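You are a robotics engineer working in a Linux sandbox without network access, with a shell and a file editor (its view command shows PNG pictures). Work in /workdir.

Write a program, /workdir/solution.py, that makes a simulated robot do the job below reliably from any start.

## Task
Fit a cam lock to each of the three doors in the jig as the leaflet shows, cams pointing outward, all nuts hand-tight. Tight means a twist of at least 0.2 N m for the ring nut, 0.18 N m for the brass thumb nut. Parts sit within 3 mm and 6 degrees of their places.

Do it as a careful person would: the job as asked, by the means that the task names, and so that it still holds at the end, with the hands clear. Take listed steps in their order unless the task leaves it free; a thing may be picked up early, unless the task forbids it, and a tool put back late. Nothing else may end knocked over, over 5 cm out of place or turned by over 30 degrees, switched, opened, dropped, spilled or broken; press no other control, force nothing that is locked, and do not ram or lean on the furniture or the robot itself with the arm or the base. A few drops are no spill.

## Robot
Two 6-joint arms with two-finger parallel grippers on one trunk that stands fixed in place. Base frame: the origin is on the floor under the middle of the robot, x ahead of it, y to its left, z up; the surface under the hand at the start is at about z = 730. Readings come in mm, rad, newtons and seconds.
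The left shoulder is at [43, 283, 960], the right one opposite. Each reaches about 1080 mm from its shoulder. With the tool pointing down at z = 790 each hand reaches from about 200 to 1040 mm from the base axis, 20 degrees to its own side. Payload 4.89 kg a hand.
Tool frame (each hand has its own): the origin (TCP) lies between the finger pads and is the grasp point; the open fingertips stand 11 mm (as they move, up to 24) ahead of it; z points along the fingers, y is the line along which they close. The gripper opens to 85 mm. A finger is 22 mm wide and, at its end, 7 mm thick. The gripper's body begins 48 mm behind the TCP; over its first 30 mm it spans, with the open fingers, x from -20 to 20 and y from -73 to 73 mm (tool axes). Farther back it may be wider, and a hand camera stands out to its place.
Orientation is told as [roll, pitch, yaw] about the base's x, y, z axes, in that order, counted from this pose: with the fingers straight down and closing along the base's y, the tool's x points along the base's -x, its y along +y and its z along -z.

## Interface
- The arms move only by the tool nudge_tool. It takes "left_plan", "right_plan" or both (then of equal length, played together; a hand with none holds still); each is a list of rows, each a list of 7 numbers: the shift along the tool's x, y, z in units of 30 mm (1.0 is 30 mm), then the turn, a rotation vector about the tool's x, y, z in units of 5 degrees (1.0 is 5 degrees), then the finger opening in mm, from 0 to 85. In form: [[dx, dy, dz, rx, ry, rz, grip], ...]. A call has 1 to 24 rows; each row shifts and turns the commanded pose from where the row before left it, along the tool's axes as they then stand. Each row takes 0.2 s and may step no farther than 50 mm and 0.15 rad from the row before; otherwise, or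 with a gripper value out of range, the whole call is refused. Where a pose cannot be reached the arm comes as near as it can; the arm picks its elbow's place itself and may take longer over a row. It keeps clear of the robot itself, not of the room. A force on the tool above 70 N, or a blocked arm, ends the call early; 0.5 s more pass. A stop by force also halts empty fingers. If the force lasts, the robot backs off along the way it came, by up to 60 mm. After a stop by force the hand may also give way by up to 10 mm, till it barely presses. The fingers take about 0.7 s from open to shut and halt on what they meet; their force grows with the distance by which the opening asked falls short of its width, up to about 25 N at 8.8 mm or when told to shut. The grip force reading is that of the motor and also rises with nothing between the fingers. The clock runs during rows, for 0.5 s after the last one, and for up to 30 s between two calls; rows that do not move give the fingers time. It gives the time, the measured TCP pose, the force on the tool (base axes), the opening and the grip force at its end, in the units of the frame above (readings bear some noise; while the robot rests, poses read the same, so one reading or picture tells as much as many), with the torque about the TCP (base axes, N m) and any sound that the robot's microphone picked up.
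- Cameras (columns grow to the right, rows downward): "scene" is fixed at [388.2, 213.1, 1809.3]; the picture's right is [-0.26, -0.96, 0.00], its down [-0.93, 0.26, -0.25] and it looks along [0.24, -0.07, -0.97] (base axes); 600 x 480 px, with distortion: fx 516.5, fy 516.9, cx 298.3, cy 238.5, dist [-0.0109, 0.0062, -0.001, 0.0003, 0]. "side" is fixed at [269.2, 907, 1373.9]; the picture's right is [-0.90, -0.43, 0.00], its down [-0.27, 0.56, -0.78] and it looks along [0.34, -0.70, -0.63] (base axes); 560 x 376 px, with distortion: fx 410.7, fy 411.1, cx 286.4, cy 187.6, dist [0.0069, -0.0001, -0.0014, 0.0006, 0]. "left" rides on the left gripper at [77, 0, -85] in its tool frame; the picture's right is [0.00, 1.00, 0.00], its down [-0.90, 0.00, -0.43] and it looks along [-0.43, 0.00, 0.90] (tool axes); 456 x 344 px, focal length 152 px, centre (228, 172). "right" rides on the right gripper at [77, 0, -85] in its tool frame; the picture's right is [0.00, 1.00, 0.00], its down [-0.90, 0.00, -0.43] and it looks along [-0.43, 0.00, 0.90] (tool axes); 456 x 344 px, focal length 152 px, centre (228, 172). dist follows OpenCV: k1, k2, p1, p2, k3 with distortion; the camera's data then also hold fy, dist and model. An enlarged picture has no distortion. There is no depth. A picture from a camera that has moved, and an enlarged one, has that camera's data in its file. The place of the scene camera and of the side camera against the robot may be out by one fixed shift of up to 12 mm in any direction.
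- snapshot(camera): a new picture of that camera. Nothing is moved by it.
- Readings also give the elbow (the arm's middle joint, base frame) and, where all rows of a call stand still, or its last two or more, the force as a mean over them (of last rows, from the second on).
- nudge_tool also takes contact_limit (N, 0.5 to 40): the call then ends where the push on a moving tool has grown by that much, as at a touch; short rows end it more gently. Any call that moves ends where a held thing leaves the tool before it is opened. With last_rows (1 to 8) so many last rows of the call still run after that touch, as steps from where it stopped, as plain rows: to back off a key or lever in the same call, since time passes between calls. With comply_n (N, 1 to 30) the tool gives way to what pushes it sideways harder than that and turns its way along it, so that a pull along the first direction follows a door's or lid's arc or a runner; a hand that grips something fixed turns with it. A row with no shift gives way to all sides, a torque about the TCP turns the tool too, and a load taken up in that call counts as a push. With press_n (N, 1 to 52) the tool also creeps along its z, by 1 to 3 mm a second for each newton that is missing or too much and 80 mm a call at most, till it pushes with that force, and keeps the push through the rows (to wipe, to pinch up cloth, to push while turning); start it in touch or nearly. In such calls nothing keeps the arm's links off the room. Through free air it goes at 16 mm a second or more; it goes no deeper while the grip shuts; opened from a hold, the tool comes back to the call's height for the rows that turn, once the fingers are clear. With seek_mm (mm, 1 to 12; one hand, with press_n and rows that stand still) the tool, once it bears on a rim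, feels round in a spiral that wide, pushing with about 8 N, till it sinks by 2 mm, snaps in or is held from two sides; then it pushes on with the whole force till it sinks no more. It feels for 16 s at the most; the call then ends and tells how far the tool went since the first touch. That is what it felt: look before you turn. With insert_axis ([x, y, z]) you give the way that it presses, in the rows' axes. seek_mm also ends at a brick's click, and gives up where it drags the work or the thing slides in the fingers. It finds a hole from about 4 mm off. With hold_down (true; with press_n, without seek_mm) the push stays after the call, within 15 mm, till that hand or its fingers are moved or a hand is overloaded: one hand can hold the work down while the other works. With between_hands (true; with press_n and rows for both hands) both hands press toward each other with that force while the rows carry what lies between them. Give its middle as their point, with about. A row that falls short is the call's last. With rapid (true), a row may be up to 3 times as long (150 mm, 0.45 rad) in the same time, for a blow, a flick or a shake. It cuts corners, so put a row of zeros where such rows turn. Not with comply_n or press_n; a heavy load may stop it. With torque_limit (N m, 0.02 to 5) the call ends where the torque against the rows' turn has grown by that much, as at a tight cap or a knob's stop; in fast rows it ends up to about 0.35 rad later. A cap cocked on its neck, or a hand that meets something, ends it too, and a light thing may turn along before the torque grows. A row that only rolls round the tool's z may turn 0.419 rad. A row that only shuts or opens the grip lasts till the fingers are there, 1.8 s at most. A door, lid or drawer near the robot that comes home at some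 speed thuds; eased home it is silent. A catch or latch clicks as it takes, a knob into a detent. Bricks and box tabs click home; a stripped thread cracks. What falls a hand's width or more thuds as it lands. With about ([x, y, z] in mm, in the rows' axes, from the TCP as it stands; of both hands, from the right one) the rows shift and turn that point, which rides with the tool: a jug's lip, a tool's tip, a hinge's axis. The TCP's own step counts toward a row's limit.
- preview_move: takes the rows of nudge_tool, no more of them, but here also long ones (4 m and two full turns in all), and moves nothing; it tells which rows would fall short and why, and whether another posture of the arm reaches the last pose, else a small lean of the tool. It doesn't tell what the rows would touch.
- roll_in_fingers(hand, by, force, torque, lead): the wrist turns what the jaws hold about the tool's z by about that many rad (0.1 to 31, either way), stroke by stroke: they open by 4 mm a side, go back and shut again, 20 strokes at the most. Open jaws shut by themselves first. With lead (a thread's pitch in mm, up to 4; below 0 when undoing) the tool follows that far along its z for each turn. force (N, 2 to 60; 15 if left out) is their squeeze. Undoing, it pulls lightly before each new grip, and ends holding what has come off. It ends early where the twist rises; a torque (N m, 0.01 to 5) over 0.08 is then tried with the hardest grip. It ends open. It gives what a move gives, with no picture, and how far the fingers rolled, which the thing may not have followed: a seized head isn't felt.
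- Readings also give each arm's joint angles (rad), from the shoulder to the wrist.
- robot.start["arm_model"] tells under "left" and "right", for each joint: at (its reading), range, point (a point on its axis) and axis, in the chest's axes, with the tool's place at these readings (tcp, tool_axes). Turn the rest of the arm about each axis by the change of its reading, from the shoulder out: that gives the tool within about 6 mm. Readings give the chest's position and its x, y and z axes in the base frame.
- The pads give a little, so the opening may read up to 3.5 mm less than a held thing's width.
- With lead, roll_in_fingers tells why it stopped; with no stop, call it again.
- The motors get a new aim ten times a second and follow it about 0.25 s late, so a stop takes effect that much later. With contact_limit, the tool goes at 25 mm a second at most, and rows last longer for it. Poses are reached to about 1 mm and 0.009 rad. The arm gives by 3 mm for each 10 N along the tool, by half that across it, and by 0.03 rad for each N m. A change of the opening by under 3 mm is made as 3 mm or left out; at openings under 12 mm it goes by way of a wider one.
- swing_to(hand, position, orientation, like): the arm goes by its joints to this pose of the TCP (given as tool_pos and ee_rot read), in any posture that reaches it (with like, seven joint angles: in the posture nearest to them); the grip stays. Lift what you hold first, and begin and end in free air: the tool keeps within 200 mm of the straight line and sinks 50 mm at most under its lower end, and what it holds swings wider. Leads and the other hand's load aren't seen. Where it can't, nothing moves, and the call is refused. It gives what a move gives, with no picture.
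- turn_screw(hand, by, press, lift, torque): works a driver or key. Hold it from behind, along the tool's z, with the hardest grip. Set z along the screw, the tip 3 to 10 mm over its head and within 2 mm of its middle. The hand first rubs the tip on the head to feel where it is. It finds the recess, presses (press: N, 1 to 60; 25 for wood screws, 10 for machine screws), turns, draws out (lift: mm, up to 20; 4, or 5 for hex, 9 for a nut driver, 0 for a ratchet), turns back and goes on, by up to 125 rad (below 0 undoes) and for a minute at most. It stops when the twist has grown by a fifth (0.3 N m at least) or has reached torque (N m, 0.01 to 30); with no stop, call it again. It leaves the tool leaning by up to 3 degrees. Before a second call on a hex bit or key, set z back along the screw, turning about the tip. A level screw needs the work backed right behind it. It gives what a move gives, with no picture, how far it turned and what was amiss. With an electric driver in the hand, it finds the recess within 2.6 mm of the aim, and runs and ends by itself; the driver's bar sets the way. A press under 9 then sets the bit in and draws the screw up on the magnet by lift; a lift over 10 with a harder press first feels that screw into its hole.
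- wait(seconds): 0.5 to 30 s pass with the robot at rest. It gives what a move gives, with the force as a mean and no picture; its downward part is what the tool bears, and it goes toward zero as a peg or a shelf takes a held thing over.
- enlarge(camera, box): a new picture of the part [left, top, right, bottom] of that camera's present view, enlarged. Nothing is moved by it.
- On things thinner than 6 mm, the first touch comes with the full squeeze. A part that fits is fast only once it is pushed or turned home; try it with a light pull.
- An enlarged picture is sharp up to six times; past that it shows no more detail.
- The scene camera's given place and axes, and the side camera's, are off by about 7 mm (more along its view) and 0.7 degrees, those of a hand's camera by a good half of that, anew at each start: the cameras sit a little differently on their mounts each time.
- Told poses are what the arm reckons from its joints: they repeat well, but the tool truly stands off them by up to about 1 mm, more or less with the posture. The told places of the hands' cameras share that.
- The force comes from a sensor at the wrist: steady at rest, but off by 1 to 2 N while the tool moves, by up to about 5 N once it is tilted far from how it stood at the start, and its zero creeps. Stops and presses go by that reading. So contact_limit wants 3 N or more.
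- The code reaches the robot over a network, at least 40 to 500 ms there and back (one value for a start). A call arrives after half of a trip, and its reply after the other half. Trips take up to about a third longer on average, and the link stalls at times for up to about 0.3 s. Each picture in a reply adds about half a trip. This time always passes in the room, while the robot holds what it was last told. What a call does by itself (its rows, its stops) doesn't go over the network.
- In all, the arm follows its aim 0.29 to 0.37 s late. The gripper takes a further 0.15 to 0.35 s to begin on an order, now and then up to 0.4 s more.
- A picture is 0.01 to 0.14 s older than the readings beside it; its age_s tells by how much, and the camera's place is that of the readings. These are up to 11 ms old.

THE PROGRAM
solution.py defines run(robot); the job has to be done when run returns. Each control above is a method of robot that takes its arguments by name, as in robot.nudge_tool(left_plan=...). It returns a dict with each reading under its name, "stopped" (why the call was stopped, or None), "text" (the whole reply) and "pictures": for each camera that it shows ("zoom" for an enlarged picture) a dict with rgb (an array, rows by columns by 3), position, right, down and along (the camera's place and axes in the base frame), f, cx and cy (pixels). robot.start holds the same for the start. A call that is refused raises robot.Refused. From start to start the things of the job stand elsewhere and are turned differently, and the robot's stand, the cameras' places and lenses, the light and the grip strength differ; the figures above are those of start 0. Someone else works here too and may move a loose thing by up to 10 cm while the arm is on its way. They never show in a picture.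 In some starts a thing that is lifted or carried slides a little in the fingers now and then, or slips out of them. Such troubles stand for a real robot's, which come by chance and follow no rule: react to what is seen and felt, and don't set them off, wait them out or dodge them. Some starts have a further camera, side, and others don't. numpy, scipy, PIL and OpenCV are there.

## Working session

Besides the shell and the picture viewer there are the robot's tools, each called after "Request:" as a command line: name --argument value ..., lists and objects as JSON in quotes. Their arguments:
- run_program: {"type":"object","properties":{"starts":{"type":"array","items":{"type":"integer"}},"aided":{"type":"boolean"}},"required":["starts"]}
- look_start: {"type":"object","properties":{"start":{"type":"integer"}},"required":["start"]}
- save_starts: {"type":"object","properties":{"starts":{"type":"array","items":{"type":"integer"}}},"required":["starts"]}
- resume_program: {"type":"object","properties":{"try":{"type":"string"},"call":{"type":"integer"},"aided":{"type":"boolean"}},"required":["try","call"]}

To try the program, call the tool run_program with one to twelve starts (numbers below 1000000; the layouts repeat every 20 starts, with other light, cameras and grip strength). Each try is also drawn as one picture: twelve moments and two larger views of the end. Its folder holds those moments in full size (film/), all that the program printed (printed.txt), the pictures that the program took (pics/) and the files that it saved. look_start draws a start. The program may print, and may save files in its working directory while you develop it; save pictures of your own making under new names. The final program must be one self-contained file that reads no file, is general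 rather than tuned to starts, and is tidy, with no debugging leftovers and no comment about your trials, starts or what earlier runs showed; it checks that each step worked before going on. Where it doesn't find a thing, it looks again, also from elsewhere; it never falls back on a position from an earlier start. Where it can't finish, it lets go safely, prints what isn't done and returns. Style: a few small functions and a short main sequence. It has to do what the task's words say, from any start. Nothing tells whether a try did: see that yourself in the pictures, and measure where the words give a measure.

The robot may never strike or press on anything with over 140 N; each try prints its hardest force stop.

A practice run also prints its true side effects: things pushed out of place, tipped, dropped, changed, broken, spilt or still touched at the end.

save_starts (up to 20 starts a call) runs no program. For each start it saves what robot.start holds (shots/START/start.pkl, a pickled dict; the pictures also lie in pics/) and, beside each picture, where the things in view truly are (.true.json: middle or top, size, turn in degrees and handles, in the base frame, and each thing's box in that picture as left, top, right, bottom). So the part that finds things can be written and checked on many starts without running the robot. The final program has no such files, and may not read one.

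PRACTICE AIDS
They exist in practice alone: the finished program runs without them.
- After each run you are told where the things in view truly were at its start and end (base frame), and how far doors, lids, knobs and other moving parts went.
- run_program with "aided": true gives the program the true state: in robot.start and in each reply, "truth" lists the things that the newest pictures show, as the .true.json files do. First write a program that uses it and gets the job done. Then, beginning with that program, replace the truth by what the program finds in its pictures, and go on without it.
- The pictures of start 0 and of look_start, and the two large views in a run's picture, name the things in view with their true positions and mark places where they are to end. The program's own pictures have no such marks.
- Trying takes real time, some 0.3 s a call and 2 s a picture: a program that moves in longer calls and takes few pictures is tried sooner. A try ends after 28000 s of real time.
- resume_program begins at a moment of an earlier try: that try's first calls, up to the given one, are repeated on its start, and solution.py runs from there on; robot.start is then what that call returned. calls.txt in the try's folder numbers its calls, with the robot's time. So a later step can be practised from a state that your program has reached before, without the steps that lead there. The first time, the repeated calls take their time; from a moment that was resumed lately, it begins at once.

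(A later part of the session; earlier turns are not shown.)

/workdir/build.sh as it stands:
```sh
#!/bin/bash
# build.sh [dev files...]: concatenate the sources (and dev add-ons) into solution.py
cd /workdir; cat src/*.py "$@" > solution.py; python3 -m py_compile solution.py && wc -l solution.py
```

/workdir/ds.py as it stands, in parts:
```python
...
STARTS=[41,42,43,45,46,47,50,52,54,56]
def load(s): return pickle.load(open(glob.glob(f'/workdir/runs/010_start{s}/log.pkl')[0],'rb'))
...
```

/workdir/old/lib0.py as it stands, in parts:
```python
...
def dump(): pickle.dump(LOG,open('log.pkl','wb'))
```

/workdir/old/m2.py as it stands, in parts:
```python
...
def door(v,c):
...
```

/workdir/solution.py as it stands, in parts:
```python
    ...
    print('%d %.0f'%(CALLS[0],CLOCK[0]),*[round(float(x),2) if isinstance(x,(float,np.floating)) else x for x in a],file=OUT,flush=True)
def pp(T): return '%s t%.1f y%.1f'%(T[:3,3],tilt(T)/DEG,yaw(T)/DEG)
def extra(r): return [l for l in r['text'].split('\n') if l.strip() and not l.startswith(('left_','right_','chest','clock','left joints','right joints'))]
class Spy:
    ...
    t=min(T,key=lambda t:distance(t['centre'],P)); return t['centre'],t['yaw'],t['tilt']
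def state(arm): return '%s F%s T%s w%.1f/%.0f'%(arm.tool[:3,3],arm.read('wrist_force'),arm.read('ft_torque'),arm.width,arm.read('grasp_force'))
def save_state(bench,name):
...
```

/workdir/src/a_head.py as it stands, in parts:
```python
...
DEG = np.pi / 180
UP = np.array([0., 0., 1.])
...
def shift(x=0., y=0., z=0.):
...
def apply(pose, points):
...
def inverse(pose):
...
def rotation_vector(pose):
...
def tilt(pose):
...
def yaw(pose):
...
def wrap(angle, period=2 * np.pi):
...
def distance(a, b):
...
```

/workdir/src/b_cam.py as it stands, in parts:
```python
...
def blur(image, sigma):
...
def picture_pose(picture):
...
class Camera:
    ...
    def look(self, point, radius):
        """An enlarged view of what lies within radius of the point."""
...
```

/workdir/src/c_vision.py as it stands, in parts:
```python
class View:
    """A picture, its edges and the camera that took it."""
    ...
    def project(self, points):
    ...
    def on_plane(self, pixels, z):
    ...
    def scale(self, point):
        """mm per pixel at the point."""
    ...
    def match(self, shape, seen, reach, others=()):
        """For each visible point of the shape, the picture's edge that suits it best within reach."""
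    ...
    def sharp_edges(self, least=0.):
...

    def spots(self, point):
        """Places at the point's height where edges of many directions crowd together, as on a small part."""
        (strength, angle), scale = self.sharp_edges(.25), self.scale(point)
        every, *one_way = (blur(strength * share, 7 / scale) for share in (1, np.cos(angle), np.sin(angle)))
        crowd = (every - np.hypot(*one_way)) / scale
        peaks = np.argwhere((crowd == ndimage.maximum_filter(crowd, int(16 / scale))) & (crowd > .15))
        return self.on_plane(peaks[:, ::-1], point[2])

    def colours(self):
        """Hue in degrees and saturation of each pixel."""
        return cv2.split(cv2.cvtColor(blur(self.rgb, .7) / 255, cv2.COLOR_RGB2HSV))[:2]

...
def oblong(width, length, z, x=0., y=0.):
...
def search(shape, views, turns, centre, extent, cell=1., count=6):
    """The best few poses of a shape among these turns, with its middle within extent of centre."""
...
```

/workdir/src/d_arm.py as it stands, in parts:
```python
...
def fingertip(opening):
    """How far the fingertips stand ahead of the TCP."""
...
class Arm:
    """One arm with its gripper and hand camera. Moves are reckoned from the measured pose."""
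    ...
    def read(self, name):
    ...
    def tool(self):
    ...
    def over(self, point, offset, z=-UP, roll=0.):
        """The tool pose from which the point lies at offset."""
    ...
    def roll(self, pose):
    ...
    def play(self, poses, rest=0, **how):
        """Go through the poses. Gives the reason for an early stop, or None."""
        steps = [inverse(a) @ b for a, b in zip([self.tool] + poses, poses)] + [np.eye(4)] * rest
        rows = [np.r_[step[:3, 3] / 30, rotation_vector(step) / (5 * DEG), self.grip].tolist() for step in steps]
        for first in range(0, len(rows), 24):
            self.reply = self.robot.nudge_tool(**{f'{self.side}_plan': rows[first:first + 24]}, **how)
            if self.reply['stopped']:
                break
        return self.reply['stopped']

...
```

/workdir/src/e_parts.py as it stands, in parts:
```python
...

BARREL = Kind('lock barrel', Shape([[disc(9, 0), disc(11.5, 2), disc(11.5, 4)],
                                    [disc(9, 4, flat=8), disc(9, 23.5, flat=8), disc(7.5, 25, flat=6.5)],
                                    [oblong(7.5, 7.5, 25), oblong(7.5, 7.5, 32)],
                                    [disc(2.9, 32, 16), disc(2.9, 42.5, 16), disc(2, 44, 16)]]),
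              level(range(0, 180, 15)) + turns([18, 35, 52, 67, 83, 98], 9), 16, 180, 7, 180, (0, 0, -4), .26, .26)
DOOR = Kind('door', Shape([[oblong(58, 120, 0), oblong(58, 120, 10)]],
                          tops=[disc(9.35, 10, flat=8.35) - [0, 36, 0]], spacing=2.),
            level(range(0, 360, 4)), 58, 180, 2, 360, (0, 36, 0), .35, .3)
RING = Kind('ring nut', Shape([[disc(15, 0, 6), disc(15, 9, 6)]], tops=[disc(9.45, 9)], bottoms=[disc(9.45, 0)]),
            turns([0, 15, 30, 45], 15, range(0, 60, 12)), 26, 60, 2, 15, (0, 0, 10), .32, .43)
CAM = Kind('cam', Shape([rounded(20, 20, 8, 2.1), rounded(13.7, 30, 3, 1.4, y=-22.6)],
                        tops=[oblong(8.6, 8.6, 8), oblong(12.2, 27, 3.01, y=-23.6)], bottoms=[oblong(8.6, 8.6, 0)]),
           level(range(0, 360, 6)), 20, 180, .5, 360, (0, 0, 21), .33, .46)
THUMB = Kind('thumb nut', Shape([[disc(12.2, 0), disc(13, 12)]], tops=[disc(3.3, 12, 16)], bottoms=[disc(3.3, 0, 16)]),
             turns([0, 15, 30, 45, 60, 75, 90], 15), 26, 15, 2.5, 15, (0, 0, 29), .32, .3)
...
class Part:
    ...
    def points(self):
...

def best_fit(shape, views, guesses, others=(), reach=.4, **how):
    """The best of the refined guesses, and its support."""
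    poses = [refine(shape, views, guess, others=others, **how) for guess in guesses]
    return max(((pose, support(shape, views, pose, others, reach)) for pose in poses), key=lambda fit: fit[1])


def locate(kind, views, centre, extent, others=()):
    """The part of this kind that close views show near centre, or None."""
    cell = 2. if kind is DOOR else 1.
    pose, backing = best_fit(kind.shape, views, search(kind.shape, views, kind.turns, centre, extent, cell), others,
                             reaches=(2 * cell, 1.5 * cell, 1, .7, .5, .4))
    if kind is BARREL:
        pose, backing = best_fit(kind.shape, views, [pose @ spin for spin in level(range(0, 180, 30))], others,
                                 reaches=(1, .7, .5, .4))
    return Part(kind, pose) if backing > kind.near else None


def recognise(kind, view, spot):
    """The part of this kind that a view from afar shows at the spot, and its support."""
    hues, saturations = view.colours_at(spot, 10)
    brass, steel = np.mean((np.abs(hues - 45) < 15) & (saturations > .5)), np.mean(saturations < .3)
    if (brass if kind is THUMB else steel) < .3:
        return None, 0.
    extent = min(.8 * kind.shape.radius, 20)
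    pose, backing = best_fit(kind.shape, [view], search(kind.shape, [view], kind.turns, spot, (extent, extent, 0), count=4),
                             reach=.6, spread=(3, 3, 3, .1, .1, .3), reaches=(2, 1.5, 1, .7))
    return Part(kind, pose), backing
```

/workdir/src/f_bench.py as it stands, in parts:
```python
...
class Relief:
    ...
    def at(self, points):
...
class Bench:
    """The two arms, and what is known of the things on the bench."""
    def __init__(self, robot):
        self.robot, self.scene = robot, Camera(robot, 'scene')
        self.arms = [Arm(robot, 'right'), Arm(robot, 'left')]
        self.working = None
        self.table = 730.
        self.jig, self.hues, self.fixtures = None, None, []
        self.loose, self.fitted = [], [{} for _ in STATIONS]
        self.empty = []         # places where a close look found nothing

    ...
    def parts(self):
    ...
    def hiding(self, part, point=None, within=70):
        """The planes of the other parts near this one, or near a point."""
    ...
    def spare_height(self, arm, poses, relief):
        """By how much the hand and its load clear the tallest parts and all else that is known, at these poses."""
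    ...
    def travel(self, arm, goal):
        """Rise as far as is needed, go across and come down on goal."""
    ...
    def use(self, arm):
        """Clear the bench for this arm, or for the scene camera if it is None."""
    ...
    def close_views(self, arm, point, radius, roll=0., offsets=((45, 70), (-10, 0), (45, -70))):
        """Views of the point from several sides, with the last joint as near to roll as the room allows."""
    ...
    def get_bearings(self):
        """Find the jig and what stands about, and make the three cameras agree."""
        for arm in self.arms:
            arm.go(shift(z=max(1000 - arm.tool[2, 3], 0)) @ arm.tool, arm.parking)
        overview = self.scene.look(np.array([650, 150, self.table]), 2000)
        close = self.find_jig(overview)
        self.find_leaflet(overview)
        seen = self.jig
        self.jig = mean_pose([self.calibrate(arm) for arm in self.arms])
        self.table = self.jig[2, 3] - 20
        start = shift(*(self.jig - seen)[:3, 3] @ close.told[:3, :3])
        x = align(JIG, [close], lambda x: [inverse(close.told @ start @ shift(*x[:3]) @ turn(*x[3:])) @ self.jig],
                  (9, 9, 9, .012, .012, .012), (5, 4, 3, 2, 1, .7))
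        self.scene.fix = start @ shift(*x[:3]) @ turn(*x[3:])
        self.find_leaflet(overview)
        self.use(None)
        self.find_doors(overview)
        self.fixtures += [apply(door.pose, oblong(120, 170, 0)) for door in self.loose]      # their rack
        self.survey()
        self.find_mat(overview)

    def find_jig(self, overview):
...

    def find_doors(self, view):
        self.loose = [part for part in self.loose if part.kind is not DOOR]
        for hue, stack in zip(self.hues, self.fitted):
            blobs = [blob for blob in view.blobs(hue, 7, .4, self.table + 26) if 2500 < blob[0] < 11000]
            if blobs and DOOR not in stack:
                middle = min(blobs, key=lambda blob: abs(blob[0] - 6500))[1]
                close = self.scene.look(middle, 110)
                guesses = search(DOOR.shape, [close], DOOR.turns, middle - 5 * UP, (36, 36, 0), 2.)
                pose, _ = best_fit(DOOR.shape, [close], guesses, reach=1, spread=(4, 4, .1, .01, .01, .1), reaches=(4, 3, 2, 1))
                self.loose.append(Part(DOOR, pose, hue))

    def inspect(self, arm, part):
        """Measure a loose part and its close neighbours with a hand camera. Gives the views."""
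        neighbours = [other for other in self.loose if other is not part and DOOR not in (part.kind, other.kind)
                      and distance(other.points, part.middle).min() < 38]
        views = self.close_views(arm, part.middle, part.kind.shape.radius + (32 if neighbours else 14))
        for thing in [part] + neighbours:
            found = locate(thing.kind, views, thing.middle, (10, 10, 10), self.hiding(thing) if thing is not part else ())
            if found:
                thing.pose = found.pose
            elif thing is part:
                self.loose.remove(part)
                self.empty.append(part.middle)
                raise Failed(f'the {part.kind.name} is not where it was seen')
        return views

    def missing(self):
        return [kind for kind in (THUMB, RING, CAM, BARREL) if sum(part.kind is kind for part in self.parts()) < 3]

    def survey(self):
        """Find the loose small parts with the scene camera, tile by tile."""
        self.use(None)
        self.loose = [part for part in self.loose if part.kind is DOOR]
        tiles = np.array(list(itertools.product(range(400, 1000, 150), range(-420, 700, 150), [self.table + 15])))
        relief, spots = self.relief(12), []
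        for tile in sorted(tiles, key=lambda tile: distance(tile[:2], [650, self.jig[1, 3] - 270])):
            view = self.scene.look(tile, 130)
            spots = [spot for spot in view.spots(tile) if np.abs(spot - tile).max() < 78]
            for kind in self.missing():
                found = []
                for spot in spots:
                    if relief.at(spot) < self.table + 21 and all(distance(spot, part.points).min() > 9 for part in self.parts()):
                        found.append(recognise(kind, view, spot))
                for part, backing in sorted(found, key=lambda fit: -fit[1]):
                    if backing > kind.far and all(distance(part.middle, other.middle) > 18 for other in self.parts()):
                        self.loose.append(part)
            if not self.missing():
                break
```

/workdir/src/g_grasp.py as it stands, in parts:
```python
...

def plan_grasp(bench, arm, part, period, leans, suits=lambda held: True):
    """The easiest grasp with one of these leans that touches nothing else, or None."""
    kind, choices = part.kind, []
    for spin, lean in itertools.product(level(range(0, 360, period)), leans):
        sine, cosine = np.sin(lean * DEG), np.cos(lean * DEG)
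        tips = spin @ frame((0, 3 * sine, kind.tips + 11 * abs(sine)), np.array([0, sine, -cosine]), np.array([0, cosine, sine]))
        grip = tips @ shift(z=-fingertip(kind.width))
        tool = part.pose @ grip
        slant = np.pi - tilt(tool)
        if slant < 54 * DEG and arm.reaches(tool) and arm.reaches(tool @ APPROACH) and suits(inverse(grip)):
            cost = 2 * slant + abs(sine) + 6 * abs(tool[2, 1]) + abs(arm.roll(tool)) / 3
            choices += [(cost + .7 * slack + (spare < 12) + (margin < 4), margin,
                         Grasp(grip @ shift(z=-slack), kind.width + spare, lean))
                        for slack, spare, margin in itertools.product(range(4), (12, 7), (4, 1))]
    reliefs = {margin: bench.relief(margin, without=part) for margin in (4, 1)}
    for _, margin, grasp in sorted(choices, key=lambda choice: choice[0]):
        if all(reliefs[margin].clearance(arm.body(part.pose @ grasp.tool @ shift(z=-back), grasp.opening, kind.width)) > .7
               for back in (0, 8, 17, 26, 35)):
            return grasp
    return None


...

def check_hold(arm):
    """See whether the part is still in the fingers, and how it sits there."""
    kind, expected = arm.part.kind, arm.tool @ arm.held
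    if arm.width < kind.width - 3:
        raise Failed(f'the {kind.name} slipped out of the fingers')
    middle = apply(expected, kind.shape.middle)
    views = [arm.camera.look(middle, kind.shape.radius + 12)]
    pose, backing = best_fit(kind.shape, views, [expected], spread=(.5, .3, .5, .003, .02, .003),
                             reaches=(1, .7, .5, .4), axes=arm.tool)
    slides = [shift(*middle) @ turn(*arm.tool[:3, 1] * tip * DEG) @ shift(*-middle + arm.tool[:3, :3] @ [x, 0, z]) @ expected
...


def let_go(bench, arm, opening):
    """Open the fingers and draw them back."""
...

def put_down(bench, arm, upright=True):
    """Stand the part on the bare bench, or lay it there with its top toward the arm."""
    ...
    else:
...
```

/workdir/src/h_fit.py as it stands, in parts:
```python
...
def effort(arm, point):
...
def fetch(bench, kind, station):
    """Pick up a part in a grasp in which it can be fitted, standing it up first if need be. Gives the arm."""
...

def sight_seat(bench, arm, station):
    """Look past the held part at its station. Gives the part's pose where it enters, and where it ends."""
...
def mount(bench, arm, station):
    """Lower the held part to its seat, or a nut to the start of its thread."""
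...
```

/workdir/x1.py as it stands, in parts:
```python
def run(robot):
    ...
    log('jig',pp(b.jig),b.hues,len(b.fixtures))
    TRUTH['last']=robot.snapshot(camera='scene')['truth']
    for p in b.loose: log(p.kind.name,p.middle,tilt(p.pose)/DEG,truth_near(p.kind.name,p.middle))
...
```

```bash
cd /workdir && cat t8.py | head -40 | cut -c1-220; python3 - <<'E'
import pickle
F=pickle.load(open('/workdir/tmp/fix.pkl','rb')); print(F[41].keys())
from ds import *
L=load(42); import collections; print(collections.Counter(e['tag'].split()[0] for e in L)); e=[e for e in L if e['tag']=='scenetile'][0]; print(e.keys(), e['P']); print([e for e in L if e['tag']=='truth'][0].keys())
E
```

```text
from vt import *
for s in STARTS:
    L,cams,J=setup(s); cams['scene'].fix=FIX[s]['scene']; V=views(L,'scenetile',cams); v=views(L,'overview',cams)[0]
    cs=[t for t in L[0]['truth'] if 'cam' in t['name']]; C=np.mean([t['centre'] for t in cs],0); C[2]=738
    if s==42: cams['scene'].fix=np.eye(4); V=[v]
    best=None
    for w in range(196,213,4):
        for l in range(232,249,4):
            sh=Shape([],tops=[oblong(l,w,0)],spacing=4)
            q=search(sh,[v],turns([0],1,range(-20,21,2)),C+[-40,0,0],(50,40,0),3.,1)[0]; q=refine(sh,V,q,(5,5,.01,.001,.001,.05),(5,4,3,2,1.5))
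            sc=support(sh,V,q,reach=1.5)[0]
            if best is None or sc>best[0]: best=(round(sc,2),l,w,(q[:3,3]-C).round(),round(yaw(q)/DEG))
    D=[t for t in L[0]['truth'] if 'pigeon' in t['name']]; VD=views(L,'door',cams); o=[]
    for k,t in enumerate(D):
        W=VD[2*k:2*k+2]; q=max([refine(DOOR,W,q,(4,4,4,.1,.1,.1),(4,3,2,1,.7,.5)) for q in search(DOOR,W,turns([0],1,range(0,360,4)),W[0].P+[3,4,-2],(12,12,8),2.,3)],key=lambda q:support(DOOR,W,q,reach=.6)[0])
        o.append('%s y%.1f t%.1f s%.2f'%((apply(q,DOOR.middle)-t['centre']).round(1),wrap(yaw(q)/DEG-t['yaw'],360),tilt(q)/DEG,support(DOOR,W,q,reach=.6)[0]))
    print(s,best,*o)
mont([draw(w,DOOR,q) for w in W],2,sc=1.6)
dict_keys(['left', 'right', 'J', 'scene'])
Counter({'close': 36, 'scenetile': 12, 'tile': 11, 'calib': 10, 'door': 6, 'truth': 1, 'overview': 1, 'scenejig': 1})
dict_keys(['tag', 'P', 'cam', 'pic', 'tool', 'w']) [ 510 -330  740]
dict_keys(['tag', 'truth', 'start'])
```

```bash
cd /workdir && cat > vt.py <<'E'
import sys,time,types,importlib
from ds import *
exec(''.join(open(f).read() for f in sorted(glob.glob('/workdir/src/*.py'))))
class Cam:
    def __init__(s,name): s.name,s.fix,s.arm=name,np.eye(4),None
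    def told(s,p): return picture_pose(p)
class FakeArm:
    def __init__(s,e): s.tool,s.width=e['tool'],e['w']
    blinds=Arm.blinds
def views(L,tag,cams,name=None):
    out=[]
    for e in L:
        if e['tag']==tag and (name is None or e['cam']==name):
            c=cams[e['cam']]; c.arm=FakeArm(e) if e['tool'] is not None else None
            v=View(e['pic'],c); v.P=e['P']; out.append(v)
    return out
def draw(v,shape,pose,im=None,col=(0,255,0),others=()):
    im=v.rgb.copy() if im is None else im
    m=v.match(shape,inverse(v.pose)@pose,.4,others)
    for u,s in zip(v.project(apply(pose,m.points)),m.support):
        cv2.circle(im,(int(u[0]*16),int(u[1]*16)),12,col if s>.3 else (255,0,0),-1,cv2.LINE_AA,4)
    return im
FIX=pickle.load(open('/workdir/tmp/fix.pkl','rb'))
def setup(s):
    L=load(s); cams={n:Cam(n) for n in('scene','left','right')}
    for n in cams: cams[n].fix=FIX[s][n]
    return L,cams,FIX[s]['J']
E
cat > t9.py <<'E'
from vt import *
def crowdmap(v,point):
    (strength, angle), scale = v.sharp_edges(.25), v.scale(point)
    every, *one_way = (blur(strength * share, 7 / scale) for share in (1, np.cos(angle), np.sin(angle)))
    return (every - np.hypot(*one_way)) / scale
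for s in STARTS[int(sys.argv[1])::2]:
    L,cams,J=setup(s); V=views(L,'scenetile',cams); T=[t for t in L[0]['truth'] if 'door' not in t['name']]
    tr=[];fa=[]
    for v in V:
        P=np.r_[v.P[:2],745.]; cm=crowdmap(v,P)
        for sp in v.spots(P):
            if np.abs(sp-P).max()>82: continue
            t=min(T,key=lambda t:distance(t['centre'][:2],sp[:2])); d=distance(t['centre'][:2],sp[:2])
            if d<30 and 'barrel' not in t['name']: continue
            p,b=recognise(BARREL,v,sp)
            if p is None or b<.2: continue
            ax=v.project(apply(p.pose,[[0,0,z] for z in (5,15,25,35)])); c=ndimage.map_coordinates(cm,ax.T[::-1],order=1)
            onjig=(np.abs(apply(inverse(J),sp)[:2])<[160,83]).all()
            (tr if d<30 else fa).append('%.2f/%.2f%s'%(b,c.mean(),'J' if onjig else '')+(' t%d:%d'%(t['tilt'],tilt(p.pose)/DEG) if d<30 else ''))
    print(s,'TRUE',tr,'FALSE',fa,flush=True)
E
(OMP_NUM_THREADS=1 python3 t9.py 0 > tmp/a0.txt 2>&1 & OMP_NUM_THREADS=1 python3 t9.py 1 > tmp/a1.txt 2>&1; wait); cat tmp/a0.txt tmp/a1.txt | cut -c1-500
```

```text
41 TRUE ['0.48/0.55 t0:0', '0.48/0.60 t0:0', '0.33/0.46 t98:97', '0.55/0.68 t0:0'] FALSE ['0.20/0.01', '0.28/0.09J', '0.25/0.05', '0.22/0.12', '0.29/0.23', '0.30/0.09J', '0.34/0.21', '0.27/0.21']
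43 TRUE ['0.44/0.60 t98:97', '0.31/0.53J t54:55', '0.22/0.56 t54:33', '0.67/0.89 t0:0'] FALSE ['0.24/0.10J', '0.29/0.11J', '0.23/0.09J', '0.24/0.13', '0.28/0.27', '0.30/0.24', '0.29/0.18', '0.26/0.24', '0.29/0.18']
46 TRUE ['0.31/0.42 t97:85', '0.51/0.57 t0:0', '0.28/0.34 t100:101'] FALSE ['0.27/0.07', '0.33/0.10J', '0.26/0.04J', '0.33/0.11J', '0.33/0.11J', '0.29/0.10J', '0.30/0.11J', '0.30/0.11J', '0.30/0.10J', '0.31/0.10J', '0.22/0.41', '0.24/0.17', '0.24/0.20', '0.25/0.07']
50 TRUE ['0.23/0.47 t54:52', '0.33/0.45 t54:54', '0.45/0.53 t0:0', '0.33/0.47 t54:54', '0.31/0.33 t98:87', '0.35/0.44J t54:54', '0.35/0.44 t54:54'] FALSE ['0.26/0.07', '0.27/0.07', '0.27/0.15J', '0.33/0.46', '0.30/0.16', '0.27/0.16', '0.21/0.05', '0.20/0.11', '0.26/0.16', '0.34/0.36']
54 TRUE ['0.29/0.32 t97:81', '0.40/0.61 t67:67', '0.53/0.67 t0:0', '0.38/0.56J t67:67', '0.38/0.56 t67:67'] FALSE ['0.38/0.10', '0.33/0.09', '0.21/0.22J', '0.34/0.08', '0.22/0.15', '0.23/0.69', '0.31/0.18', '0.35/0.67', '0.35/0.67', '0.21/0.13']
42 TRUE ['0.29/0.35 t98:97', '0.54/0.64 t0:0', '0.58/0.72 t0:0'] FALSE ['0.22/0.06', '0.25/0.02', '0.25/0.13', '0.26/0.29', '0.26/0.27', '0.29/0.27', '0.23/0.06', '0.27/0.24', '0.30/0.20', '0.28/0.21', '0.30/0.19', '0.27/0.37', '0.22/0.28', '0.34/0.05', '0.30/0.20', '0.22/0.25', '0.26/0.05', '0.26/0.21', '0.31/0.18', '0.22/0.19', '0.26/0.19', '0.24/0.37']
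45 TRUE ['0.57/0.75 t0:0', '0.47/0.62 t0:0', '0.56/0.67 t0:0'] FALSE ['0.26/0.08', '0.28/0.08', '0.30/0.17J', '0.36/0.07', '0.31/0.25', '0.29/0.24', '0.31/0.16J']
47 TRUE ['0.39/0.46 t66:67', '0.51/0.55 t0:0', '0.39/0.47 t66:67', '0.39/0.47 t66:67', '0.32/0.40 t98:98'] FALSE ['0.23/0.13J', '0.33/0.41', '0.28/0.16']
52 TRUE ['0.26/0.37 t98:98', '0.64/0.77 t0:0', '0.30/0.44 t100:101'] FALSE ['0.24/0.05', '0.32/0.13J', '0.23/0.05', '0.21/0.05', '0.26/0.07J', '0.38/0.24', '0.33/0.22', '0.25/0.29', '0.30/0.21', '0.25/0.08', '0.25/0.21', '0.30/0.52', '0.31/0.19', '0.29/0.21', '0.31/0.21', '0.28/0.33', '0.29/0.10', '0.34/0.29', '0.40/0.25', '0.40/0.25', '0.23/0.22', '0.27/0.09', '0.26/0.41', '0.26/0.41', '0.27/0.16', '0.25/0.39', '0.27/0.23', '0.29/0.37', '0.30/0.37', '0.26/0.17', '0.29/0.26', '0.31/0.26', '0.28/
56 TRUE ['0.28/0.41 t98:99', '0.28/0.37 t98:99', '0.52/0.66 t0:0', '0.38/0.42 t98:99'] FALSE ['0.30/0.06', '0.27/0.11', '0.23/0.10J', '0.23/0.09J', '0.23/0.19', '0.22/0.06J', '0.27/0.16', '0.21/0.45', '0.25/0.35', '0.24/0.11', '0.29/0.14']
```

```bash
cd /workdir && python3 - <<'E'
p='src/c_vision.py'; s=open(p).read()
a=s.index("    def spots(self, point):"); b=s.index("    def colours(self):")
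s=s[:a]+'''    def crowding(self, point):
        """A map of where edges of many directions crowd together, as on a small part near the point."""
        (strength, angle), scale = self.sharp_edges(.25), self.scale(point)
        every, *one_way = (blur(strength * share, 7 / scale) for share in (1, np.cos(angle), np.sin(angle)))
        return (every - np.hypot(*one_way)) / scale

    def spots(self, point):
        """The places at the point's height where a small part may lie."""
        crowd = self.crowding(point)
        peaks = np.argwhere((crowd == ndimage.maximum_filter(crowd, int(16 / self.scale(point)))) & (crowd > .17))
        return self.on_plane(peaks[:, ::-1], point[2])

'''+s[b:]
open(p,'w').write(s)

p='src/e_parts.py'; s=open(p).read()
s=s.replace("""    return Part(kind, pose), backing
""","""    if kind is BARREL:
        axis = view.project(apply(pose, np.outer([5, 15, 25, 35], UP)))
        backing = min(backing, ndimage.map_coordinates(view.crowding(spot), axis.T[::-1], order=1).mean() - .04)
    return Part(kind, pose), backing
""").replace("(0, 0, -4), .26, .26)","(0, 0, -4), .26, .24)")
open(p,'w').write(s)

p='src/f_bench.py'; s=open(p).read()
a=s.index("    def find_doors(self, view):"); b=s.index("    def inspect(self")
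s=s[:a]+'''    def find_doors(self, view):
        for hue in self.hues:
            blobs = [blob for blob in view.blobs(hue, 7, .4, self.table + 26) if 2500 < blob[0] < 11000]
            for _, middle in sorted(blobs, key=lambda blob: abs(blob[0] - 6500)):
                if all(part.hue != hue for part in self.parts()):
                    close = view.camera.look(middle, 110)
                    guesses = search(DOOR.shape, [close], DOOR.turns, middle - 5 * UP, (36, 36, 0), 2.)
                    pose, backing = best_fit(DOOR.shape, [close], guesses, reach=1, spread=(4, 4, .1, .01, .01, .1),
                                             reaches=(4, 3, 2, 1), axes=np.eye(4))
                    if backing > DOOR.far:
                        self.loose.append(Part(DOOR, pose, hue))

'''+s[b:]
a=s.index("    def missing(self):")
s=s[:a]+'''    def missing(self):
        return [kind for kind in (DOOR, THUMB, RING, CAM, BARREL) if sum(part.kind is kind for part in self.parts()) < 3]

    def scan(self, camera, tile, highest):
        """Find missing small parts in one tile of the bench, where nothing that is known stands above highest."""
        view, relief, around = camera.look(tile, 130), self.relief(), self.relief(8)
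        spots = [spot for spot in view.spots(tile) if np.abs(spot - tile).max() < 80 and around.at(spot) < highest
                 and all(distance(spot[:2], place[:2]) > 15 for place in self.empty)]
        for kind in [kind for kind in self.missing() if kind is not DOOR]:
            small = [part for part in self.parts() if part.kind is not DOOR]
            found = [recognise(kind, view, spot) for spot in spots
                     if all(distance(spot[:2], part.points[:, :2]).min() > 9 for part in small)]
            for part, backing in sorted(found, key=lambda fit: -fit[1]):
                if backing > kind.far and kind in self.missing():
                    ground = max(np.median(relief.at(part.points)), self.table + (15 if kind is CAM else 8))
                    ray = part.middle - view.pose[:3, 3]
                    part.pose = shift(*ray / ray[2] * (ground - part.points[:, 2].min())) @ part.pose
                    if all(distance(part.middle, other.middle) > 18 for other in self.parts()):
                        self.loose.append(part)

    def survey(self):
        """Find the loose parts: with the scene camera on the bench, then on the jig too, then with the hand cameras."""
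        self.use(None)
        self.loose = []
        self.find_doors(self.scene.look(self.jig[:3, 3], 2000))
        tiles = np.array(list(itertools.product(range(400, 1000, 150), range(-420, 700, 150), [self.table + 15])))
        tiles = sorted(tiles, key=lambda tile: distance(tile[:2], [650, self.jig[1, 3] - 270]))
        for highest in (self.table + 19, self.table + 70):
            for tile in tiles:
                if set(self.missing()) - {DOOR}:
                    self.scan(self.scene, tile, highest)
            self.empty = []
        for tile in tiles[::-1] if DOOR in self.missing() else tiles:
            arm = min(self.arms, key=lambda arm: distance(arm.shoulder, tile))
            lookout = arm.over(tile, (0, 0, 160))
            if self.missing() and arm.reaches(lookout) and self.spare_height(arm, [lookout], self.relief(8)) > 0:
                self.use(arm)
                self.travel(arm, lookout)
                self.find_doors(arm.camera.look(tile, 300))
                self.scan(arm.camera, tile, self.table + 70)
'''
s=s.replace("""        self.use(None)
        self.find_doors(overview)
        self.fixtures += [apply(door.pose, oblong(120, 170, 0)) for door in self.loose]      # their rack
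        self.survey()
""","""        self.survey()
        self.fixtures += [apply(part.pose, oblong(120, 170, 0)) for part in self.loose if part.kind is DOOR]     # their rack
""")
open(p,'w').write(s)
E
cat > dev.py <<'E'

# ======== DEV ========
import pickle, time, traceback, os, sys
np.set_printoptions(precision=2,suppress=True,linewidth=220)
OUT=open('out.txt','w'); CALLS=[0]; CLOCK=[0]; TRUTH={}; VIEWS=[]; G={}
def log(*a):
    print('%d %.0f'%(CALLS[0],CLOCK[0]),*[round(float(x),2) if isinstance(x,(float,np.floating)) else x for x in a],file=OUT,flush=True)
def pp(T): return '%s t%.1f y%.1f'%(T[:3,3].round(1),tilt(T)/DEG,yaw(T)/DEG)
def extra(r): return [l for l in r['text'].split('\n') if l.strip() and not l.startswith(('left_','right_','chest','clock','left joints','right joints'))]
class Spy:
    def __init__(s,robot): s._r=robot; s.start=robot.start; s.Refused=robot.Refused
    def __getattr__(s,name):
        f=getattr(s._r,name)
        def g(**kw):
            CALLS[0]+=1; r=f(**kw); CLOCK[0]=r.get('clock',CLOCK[0])
            if r.get('truth'): TRUTH['last']=r['truth']
            x=[l.replace("the force on the tool changed by as much as was asked; the commanded pose now lies on the row's line, as far along as the tool got",'CONTACT') for l in extra(r)]
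            if name not in('enlarge','snapshot') and (x or name!='nudge_tool'): log('  >',name,{k:v for k,v in kw.items() if 'plan' not in k},x)
            return r
        return g
def truth_near(kind,P):
    name={'lock barrel':'barrel','door':'pigeon'}.get(kind.name,kind.name)
    T=[t for t in TRUTH.get('last',[]) if name in t['name']]
    if not T: return None
    t=min(T,key=lambda t:distance(t['centre'],P)); return 'true d%s y%s t%s'%((np.array(t['centre'])-P).round(1),t['yaw'],t['tilt'])
def ppp(p): return '%s %s t%.1f y%.1f | %s'%(p.kind.name,p.middle.round(1),tilt(p.pose)/DEG,yaw(p.pose)/DEG,truth_near(p.kind,p.middle))
def state(arm): return '%s F%s T%s w%.1f/%.0f'%(arm.tool[:3,3],arm.read('wrist_force'),arm.read('ft_torque'),arm.width,arm.read('grasp_force'))
KINDS={k.name:k for k in (BARREL,DOOR,RING,CAM,THUMB)}
def pk(p): return p and (p.kind.name,p.pose,p.hue)
def upk(t): return t and Part(KINDS[t[0]],t[1],t[2])
def save_state(b,name):
    pickle.dump(dict(jig=b.jig,hues=b.hues,table=b.table,fixtures=b.fixtures,working=b.working and b.working.side,call=CALLS[0],start=G['start'],
        loose=[pk(p) for p in b.loose],fitted=[[pk(p) for p in st.values()] for st in b.fitted],arms=[(a.reply,a.grip,pk(a.part),a.held) for a in b.arms],
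        cams=[(c.fix,c.mounts) for c in [b.scene]+[a.camera for a in b.arms]]),open('state_%d.pkl'%CALLS[0],'wb'))
    log('STATE',name)
def begin(robot,path=None):
    robot=Spy(robot); d=path and pickle.load(open(path,'rb'))
    if d: robot.start=d['start']
    G['start']={k:v for k,v in robot.start.items() if k!='truth'}; b=G['bench']=Bench(robot)
    if d:
        b.jig,b.hues,b.table,b.fixtures=d['jig'],d['hues'],d['table'],d['fixtures']; CALLS[0]=d['call']
        b.working={a.side:a for a in b.arms}.get(d['working']); b.loose=[upk(t) for t in d['loose']]
        b.fitted=[{KINDS[t[0]]:upk(t) for t in st} for st in d['fitted']]
        for a,(r,g,p,h) in zip(b.arms,d['arms']): a.reply,a.grip,a.part,a.held=r,g,upk(p),h
        for c,(f,m) in zip([b.scene]+[a.camera for a in b.arms],d['cams']): c.fix,c.mounts=f,m
    return b
def after(owner,name,note):
    f=getattr(owner,name) if owner else globals()[name]
    def g(*a,**k):
        r=f(*a,**k); note(r,*a,**k); return r
    setattr(owner,name,g) if owner else globals().__setitem__(name,g)
def _look(v,cam,point,radius):
    pickle.dump(dict(call=CALLS[0],cam=cam.name,told=v.told,fix=cam.fix,f=v.f,centre=v.centre,blinds=v.blinds,point=point,tool=cam.carrier,
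        png=cv2.imencode('.png',v.rgb)[1],by=sys._getframe(2).f_code.co_name,truth=TRUTH.get('last')),VIEWFILE); VIEWFILE.flush()
VIEWFILE=open('views.pkl','wb'); after(Camera,'look',_look)
after(None,'best_fit',lambda r,*a,**k:G.setdefault('fits',[]).append(round(float(r[1]),2)))
def fits(n=3): f=G.get('fits',[])[-n:]; G['fits']=[]; return f
after(None,'locate',lambda r,kind,*a,**k:log('locate',ppp(r) if r else kind.name+' NONE',fits(1)))
after(None,'plan_grasp',lambda r,b,arm,part,*a,**k:log('plan',arm.side,r and 'open %d lean %d slant %.0f roll %.0f tipz %.1f'%(r.opening,r.lean,180-tilt(part.pose@r.tool)/DEG,arm.roll(part.pose@r.tool)/DEG,apply(r.tool,[0,0,fingertip(part.kind.width)])[2])))
after(None,'pick_up',lambda r,b,arm,*a:(log('picked',state(arm)),G.__setitem__('held',arm.held)))
after(None,'check_hold',lambda r,arm:log('hold',apply(arm.held,arm.part.kind.shape.middle)-apply(G.get('held',arm.held),arm.part.kind.shape.middle),rotation_vector(arm.held@inverse(G.get('held',arm.held)))/DEG,fits(2),'w',arm.width))
after(None,'put_down',lambda r,b,arm,**k:log('put down',ppp(b.loose[-1])))
after(None,'sight_seat',lambda r,b,arm,st:log('seat',*['%s y%.1f'%((T-b.seat(arm.part.kind,st))[:3,3],wrap(yaw(T)-yaw(b.jig))/DEG) for T in r],fits(1)))
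after(None,'mount',lambda r,b,arm,st:log('mounted, gap',r,state(arm)))
def _survey(r,b):
    TRUTH['last']=b.robot.snapshot(camera='scene').get('truth') or []
    bad=[]
    for p in b.loose:
        T=[t for t in TRUTH['last'] if {'lock barrel':'barrel','door':'pigeon'}.get(p.kind.name,p.kind.name) in t['name']]
        if T and min(distance(t['centre'][:2],p.middle[:2]) for t in T)>6: bad.append(ppp(p))
    log('survey',len(b.loose),'missing',[k.name for k in b.missing()],'bad',bad)
after(Bench,'survey',_survey)
E
cat > x2.py <<'E'
def confirm(b,arm,kind,st,z=0):
    seat=b.seat(kind,st); mid=apply(seat,kind.shape.middle)+z*UP
    views=b.close_views(arm,mid,kind.shape.radius+14,arm.roll(arm.tool))
    p=locate(kind,views,mid,(4,4,4),b.hiding(None,mid))
    if p: log('confirm',(p.middle-mid).round(1),'yaw',wrap(yaw(p.pose)-yaw(seat))/DEG)
    return p or Part(kind,seat)
def run(robot):
    b=begin(robot)
    try:
        b.get_bearings(); save_state(b,'bearings')
        order=sorted(range(3),key=lambda k:-effort(b.arms[0],b.seat(BARREL,k)[:3,3]))
        for kind in (BARREL,DOOR):
            for st in order:
                log('=====',kind.name,st)
                arm=fetch(b,kind,st); hue=arm.part.hue
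                gap=mount(b,arm,st); let_go(b,arm,kind.width+10)
                b.fitted[st][kind]=confirm(b,arm,kind,st); b.fitted[st][kind].hue=hue
                save_state(b,'done')
    except Failed as e: log('FAILED',e)
    except Exception: log(traceback.format_exc())
E
./build.sh dev.py x2.py
```

```text
1198 solution.py
```

Request:
run_program --starts '[62,66,70]' --aided true

```text
start 62: the program ran to its end; ended at 218 s after 161 calls; force stops 0; side effects: none; picture: runs/013_start62/film.png
truly, at the start (base frame, mm): door jig middle [667.0, 210.0, 742.0], turned -90.0 degrees; lock barrel middle [759.0, -35.0, 760.0], turned -141.0 degrees; red pigeonhole door middle [668.0, 541.0, 752.0], turned -78.0 degrees; lock cam middle [696.0, -18.0, 749.0], turned -90.0 degrees; lock barrel middle [757.0, -80.0, 760.0], turned -90.0 degrees; yellow pigeonhole door middle [687.0, 455.0, 752.0], turned -78.0 degrees; lock cam middle [696.0, -80.0, 749.0], turned -90.0 degrees; lock barrel middle [601.0, -221.0, 739.0], turned -6.0 degrees; blue pigeonhole door middle [650.0, 627.0, 752.0], turned -78.0 degrees; lock cam middle [696.0, -142.0, 749.0], turned -90.0 degrees; ring nut middle [722.0, 24.0, 741.0], turned 94.0 degrees; brass thumb nut middle [630.0, 5.0, 744.0], turned -52.0 degrees; ring nut middle [599.0, -126.0, 742.0], turned 47.0 degrees; brass thumb nut middle [572.0, -80.0, 744.0], turned -90.0 degrees; ring nut middle [779.0, -184.0, 740.0], turned -103.0 degrees; brass thumb nut middle [535.0, -173.0, 740.0], turned -153.0 degrees
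truly, at the end (base frame, mm): door jig middle [667.0, 210.0, 742.0], turned -90.0 degrees; lock barrel middle [759.0, -35.0, 760.0], turned -141.0 degrees; red pigeonhole door middle [668.0, 541.0, 752.0], turned -78.0 degrees; lock cam middle [696.0, -18.0, 749.0], turned -90.0 degrees; lock barrel middle [757.0, -80.0, 760.0], turned -90.0 degrees; yellow pigeonhole door middle [687.0, 455.0, 752.0], turned -78.0 degrees; lock cam middle [696.0, -80.0, 749.0], turned -90.0 degrees; lock barrel middle [601.0, -221.0, 739.0], turned -6.0 degrees; blue pigeonhole door middle [650.0, 627.0, 752.0], turned -78.0 degrees; lock cam middle [696.0, -142.0, 749.0], turned -90.0 degrees; ring nut middle [722.0, 24.0, 741.0], turned 94.0 degrees; brass thumb nut middle [630.0, 5.0, 744.0], turned -52.0 degrees; ring nut middle [599.0, -126.0, 742.0], turned 47.0 degrees; brass thumb nut middle [572.0, -80.0, 744.0], turned -90.0 degrees; ring nut middle [779.0, -184.0, 740.0], turned -103.0 degrees; brass thumb nut middle [535.0, -173.0, 740.0], turned -153.0 degrees

start 66: the program ran to its end; ended at 538 s after 276 calls; force stops 0; side effects: none; picture: runs/013_start66/film.png
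truly, at the start (base frame, mm): door jig middle [565.0, 201.0, 742.0], turned 166.0 degrees; lock barrel middle [508.0, -62.0, 760.0], turned 113.0 degrees; red pigeonhole door middle [622.0, 498.0, 752.0], turned -81.0 degrees; lock cam middle [646.0, -68.0, 749.0], turned -90.0 degrees; lock barrel middle [528.0, 13.0, 739.0], turned 176.0 degrees; yellow pigeonhole door middle [636.0, 411.0, 752.0], turned -81.0 degrees; lock cam middle [646.0, -130.0, 749.0], turned -90.0 degrees; lock barrel middle [768.0, -178.0, 738.0], turned -5.0 degrees; blue pigeonhole door middle [607.0, 584.0, 752.0], turned -81.0 degrees; lock cam middle [646.0, -192.0, 749.0], turned -90.0 degrees; ring nut middle [577.0, -68.0, 742.0], turned -90.0 degrees; brass thumb nut middle [504.0, -14.0, 736.0], turned 52.0 degrees; ring nut middle [577.0, -130.0, 742.0], turned -90.0 degrees; brass thumb nut middle [520.0, -116.0, 744.0], turned 84.0 degrees; ring nut middle [675.0, -228.0, 742.0], turned -89.0 degrees; brass thumb nut middle [582.0, -236.0, 741.0], turned -103.0 degrees
truly, at the end (base frame, mm): door jig middle [565.0, 201.0, 742.0], turned 166.0 degrees; lock barrel middle [670.0, 212.0, 768.0], turned 166.0 degrees; red pigeonhole door middle [662.0, 177.0, 756.0], turned 166.0 degrees; lock cam middle [646.0, -68.0, 749.0], turned -90.0 degrees; lock barrel middle [573.0, 236.0, 768.0], turned 166.0 degrees; yellow pigeonhole door middle [564.0, 202.0, 756.0], turned 166.0 degrees; lock cam middle [646.0, -130.0, 749.0], turned -90.0 degrees; lock barrel middle [477.0, 260.0, 768.0], turned -14.0 degrees; blue pigeonhole door middle [574.0, 456.0, 747.0], turned -101.0 degrees; lock cam middle [646.0, -192.0, 749.0], turned -90.0 degrees; ring nut middle [578.0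, -71.0, 742.0], turned -90.0 degrees; brass thumb nut middle [504.0, -14.0, 736.0], turned 52.0 degrees; ring nut middle [577.0, -130.0, 742.0], turned -90.0 degrees; brass thumb nut middle [520.0, -116.0, 744.0], turned 83.0 degrees; ring nut middle [675.0, -228.0, 742.0], turned -90.0 degrees; brass thumb nut middle [582.0, -236.0, 741.0], turned -103.0 degrees

start 70: the program ran to its end; ended at 179 s after 102 calls; force stops 0; side effects: none; picture: runs/013_start70/film.png
truly, at the start (base frame, mm): door jig middle [717.0, 60.0, 742.0], turned -90.0 degrees; lock barrel middle [754.0, -101.0, 751.0], turned -105.0 degrees; red pigeonhole door middle [738.0, 394.0, 752.0], turned -86.0 degrees; lock cam middle [746.0, -168.0, 749.0], turned -90.0 degrees; lock barrel middle [812.0, -199.0, 760.0], turned 83.0 degrees; yellow pigeonhole door middle [744.0, 306.0, 752.0], turned -86.0 degrees; lock cam middle [746.0, -230.0, 749.0], turned -90.0 degrees; lock barrel middle [834.0, -92.0, 739.0], turned 172.0 degrees; blue pigeonhole door middle [731.0, 482.0, 752.0], turned -86.0 degrees; lock cam middle [746.0, -292.0, 749.0], turned -90.0 degrees; ring nut middle [687.0, -149.0, 742.0], turned 35.0 degrees; brass thumb nut middle [603.0, -179.0, 744.0], turned 126.0 degrees; ring nut middle [687.0, -222.0, 742.0], turned -178.0 degrees; brass thumb nut middle [638.0, -238.0, 744.0], turned -49.0 degrees; ring nut middle [799.0, -335.0, 741.0], turned -7.0 degrees; brass thumb nut middle [650.0, -335.0, 741.0], turned 122.0 degrees
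truly, at the end (base frame, mm): door jig middle [717.0, 60.0, 742.0], turned -90.0 degrees; lock barrel middle [547.0, -77.0, 738.0], turned 157.0 degrees; red pigeonhole door middle [738.0, 394.0, 752.0], turned -86.0 degrees; lock cam middle [746.0, -168.0, 749.0], turned -90.0 degrees; lock barrel middle [681.0, 160.0, 768.0], turned 90.0 degrees; yellow pigeonhole door middle [744.0, 306.0, 752.0], turned -86.0 degrees; lock cam middle [746.0, -230.0, 749.0], turned -90.0 degrees; lock barrel middle [834.0, -92.0, 739.0], turned 172.0 degrees; blue pigeonhole door middle [731.0, 482.0, 752.0], turned -86.0 degrees; lock cam middle [746.0, -292.0, 749.0], turned -90.0 degrees; ring nut middle [687.0, -149.0, 742.0], turned 35.0 degrees; brass thumb nut middle [603.0, -179.0, 744.0], turned 126.0 degrees; ring nut middle [687.0, -222.0, 742.0], turned -178.0 degrees; brass thumb nut middle [638.0, -238.0, 744.0], turned -49.0 degrees; ring nut middle [799.0, -335.0, 741.0], turned -7.0 degrees; brass thumb nut middle [650.0, -335.0, 741.0], turned 122.0 degrees
```

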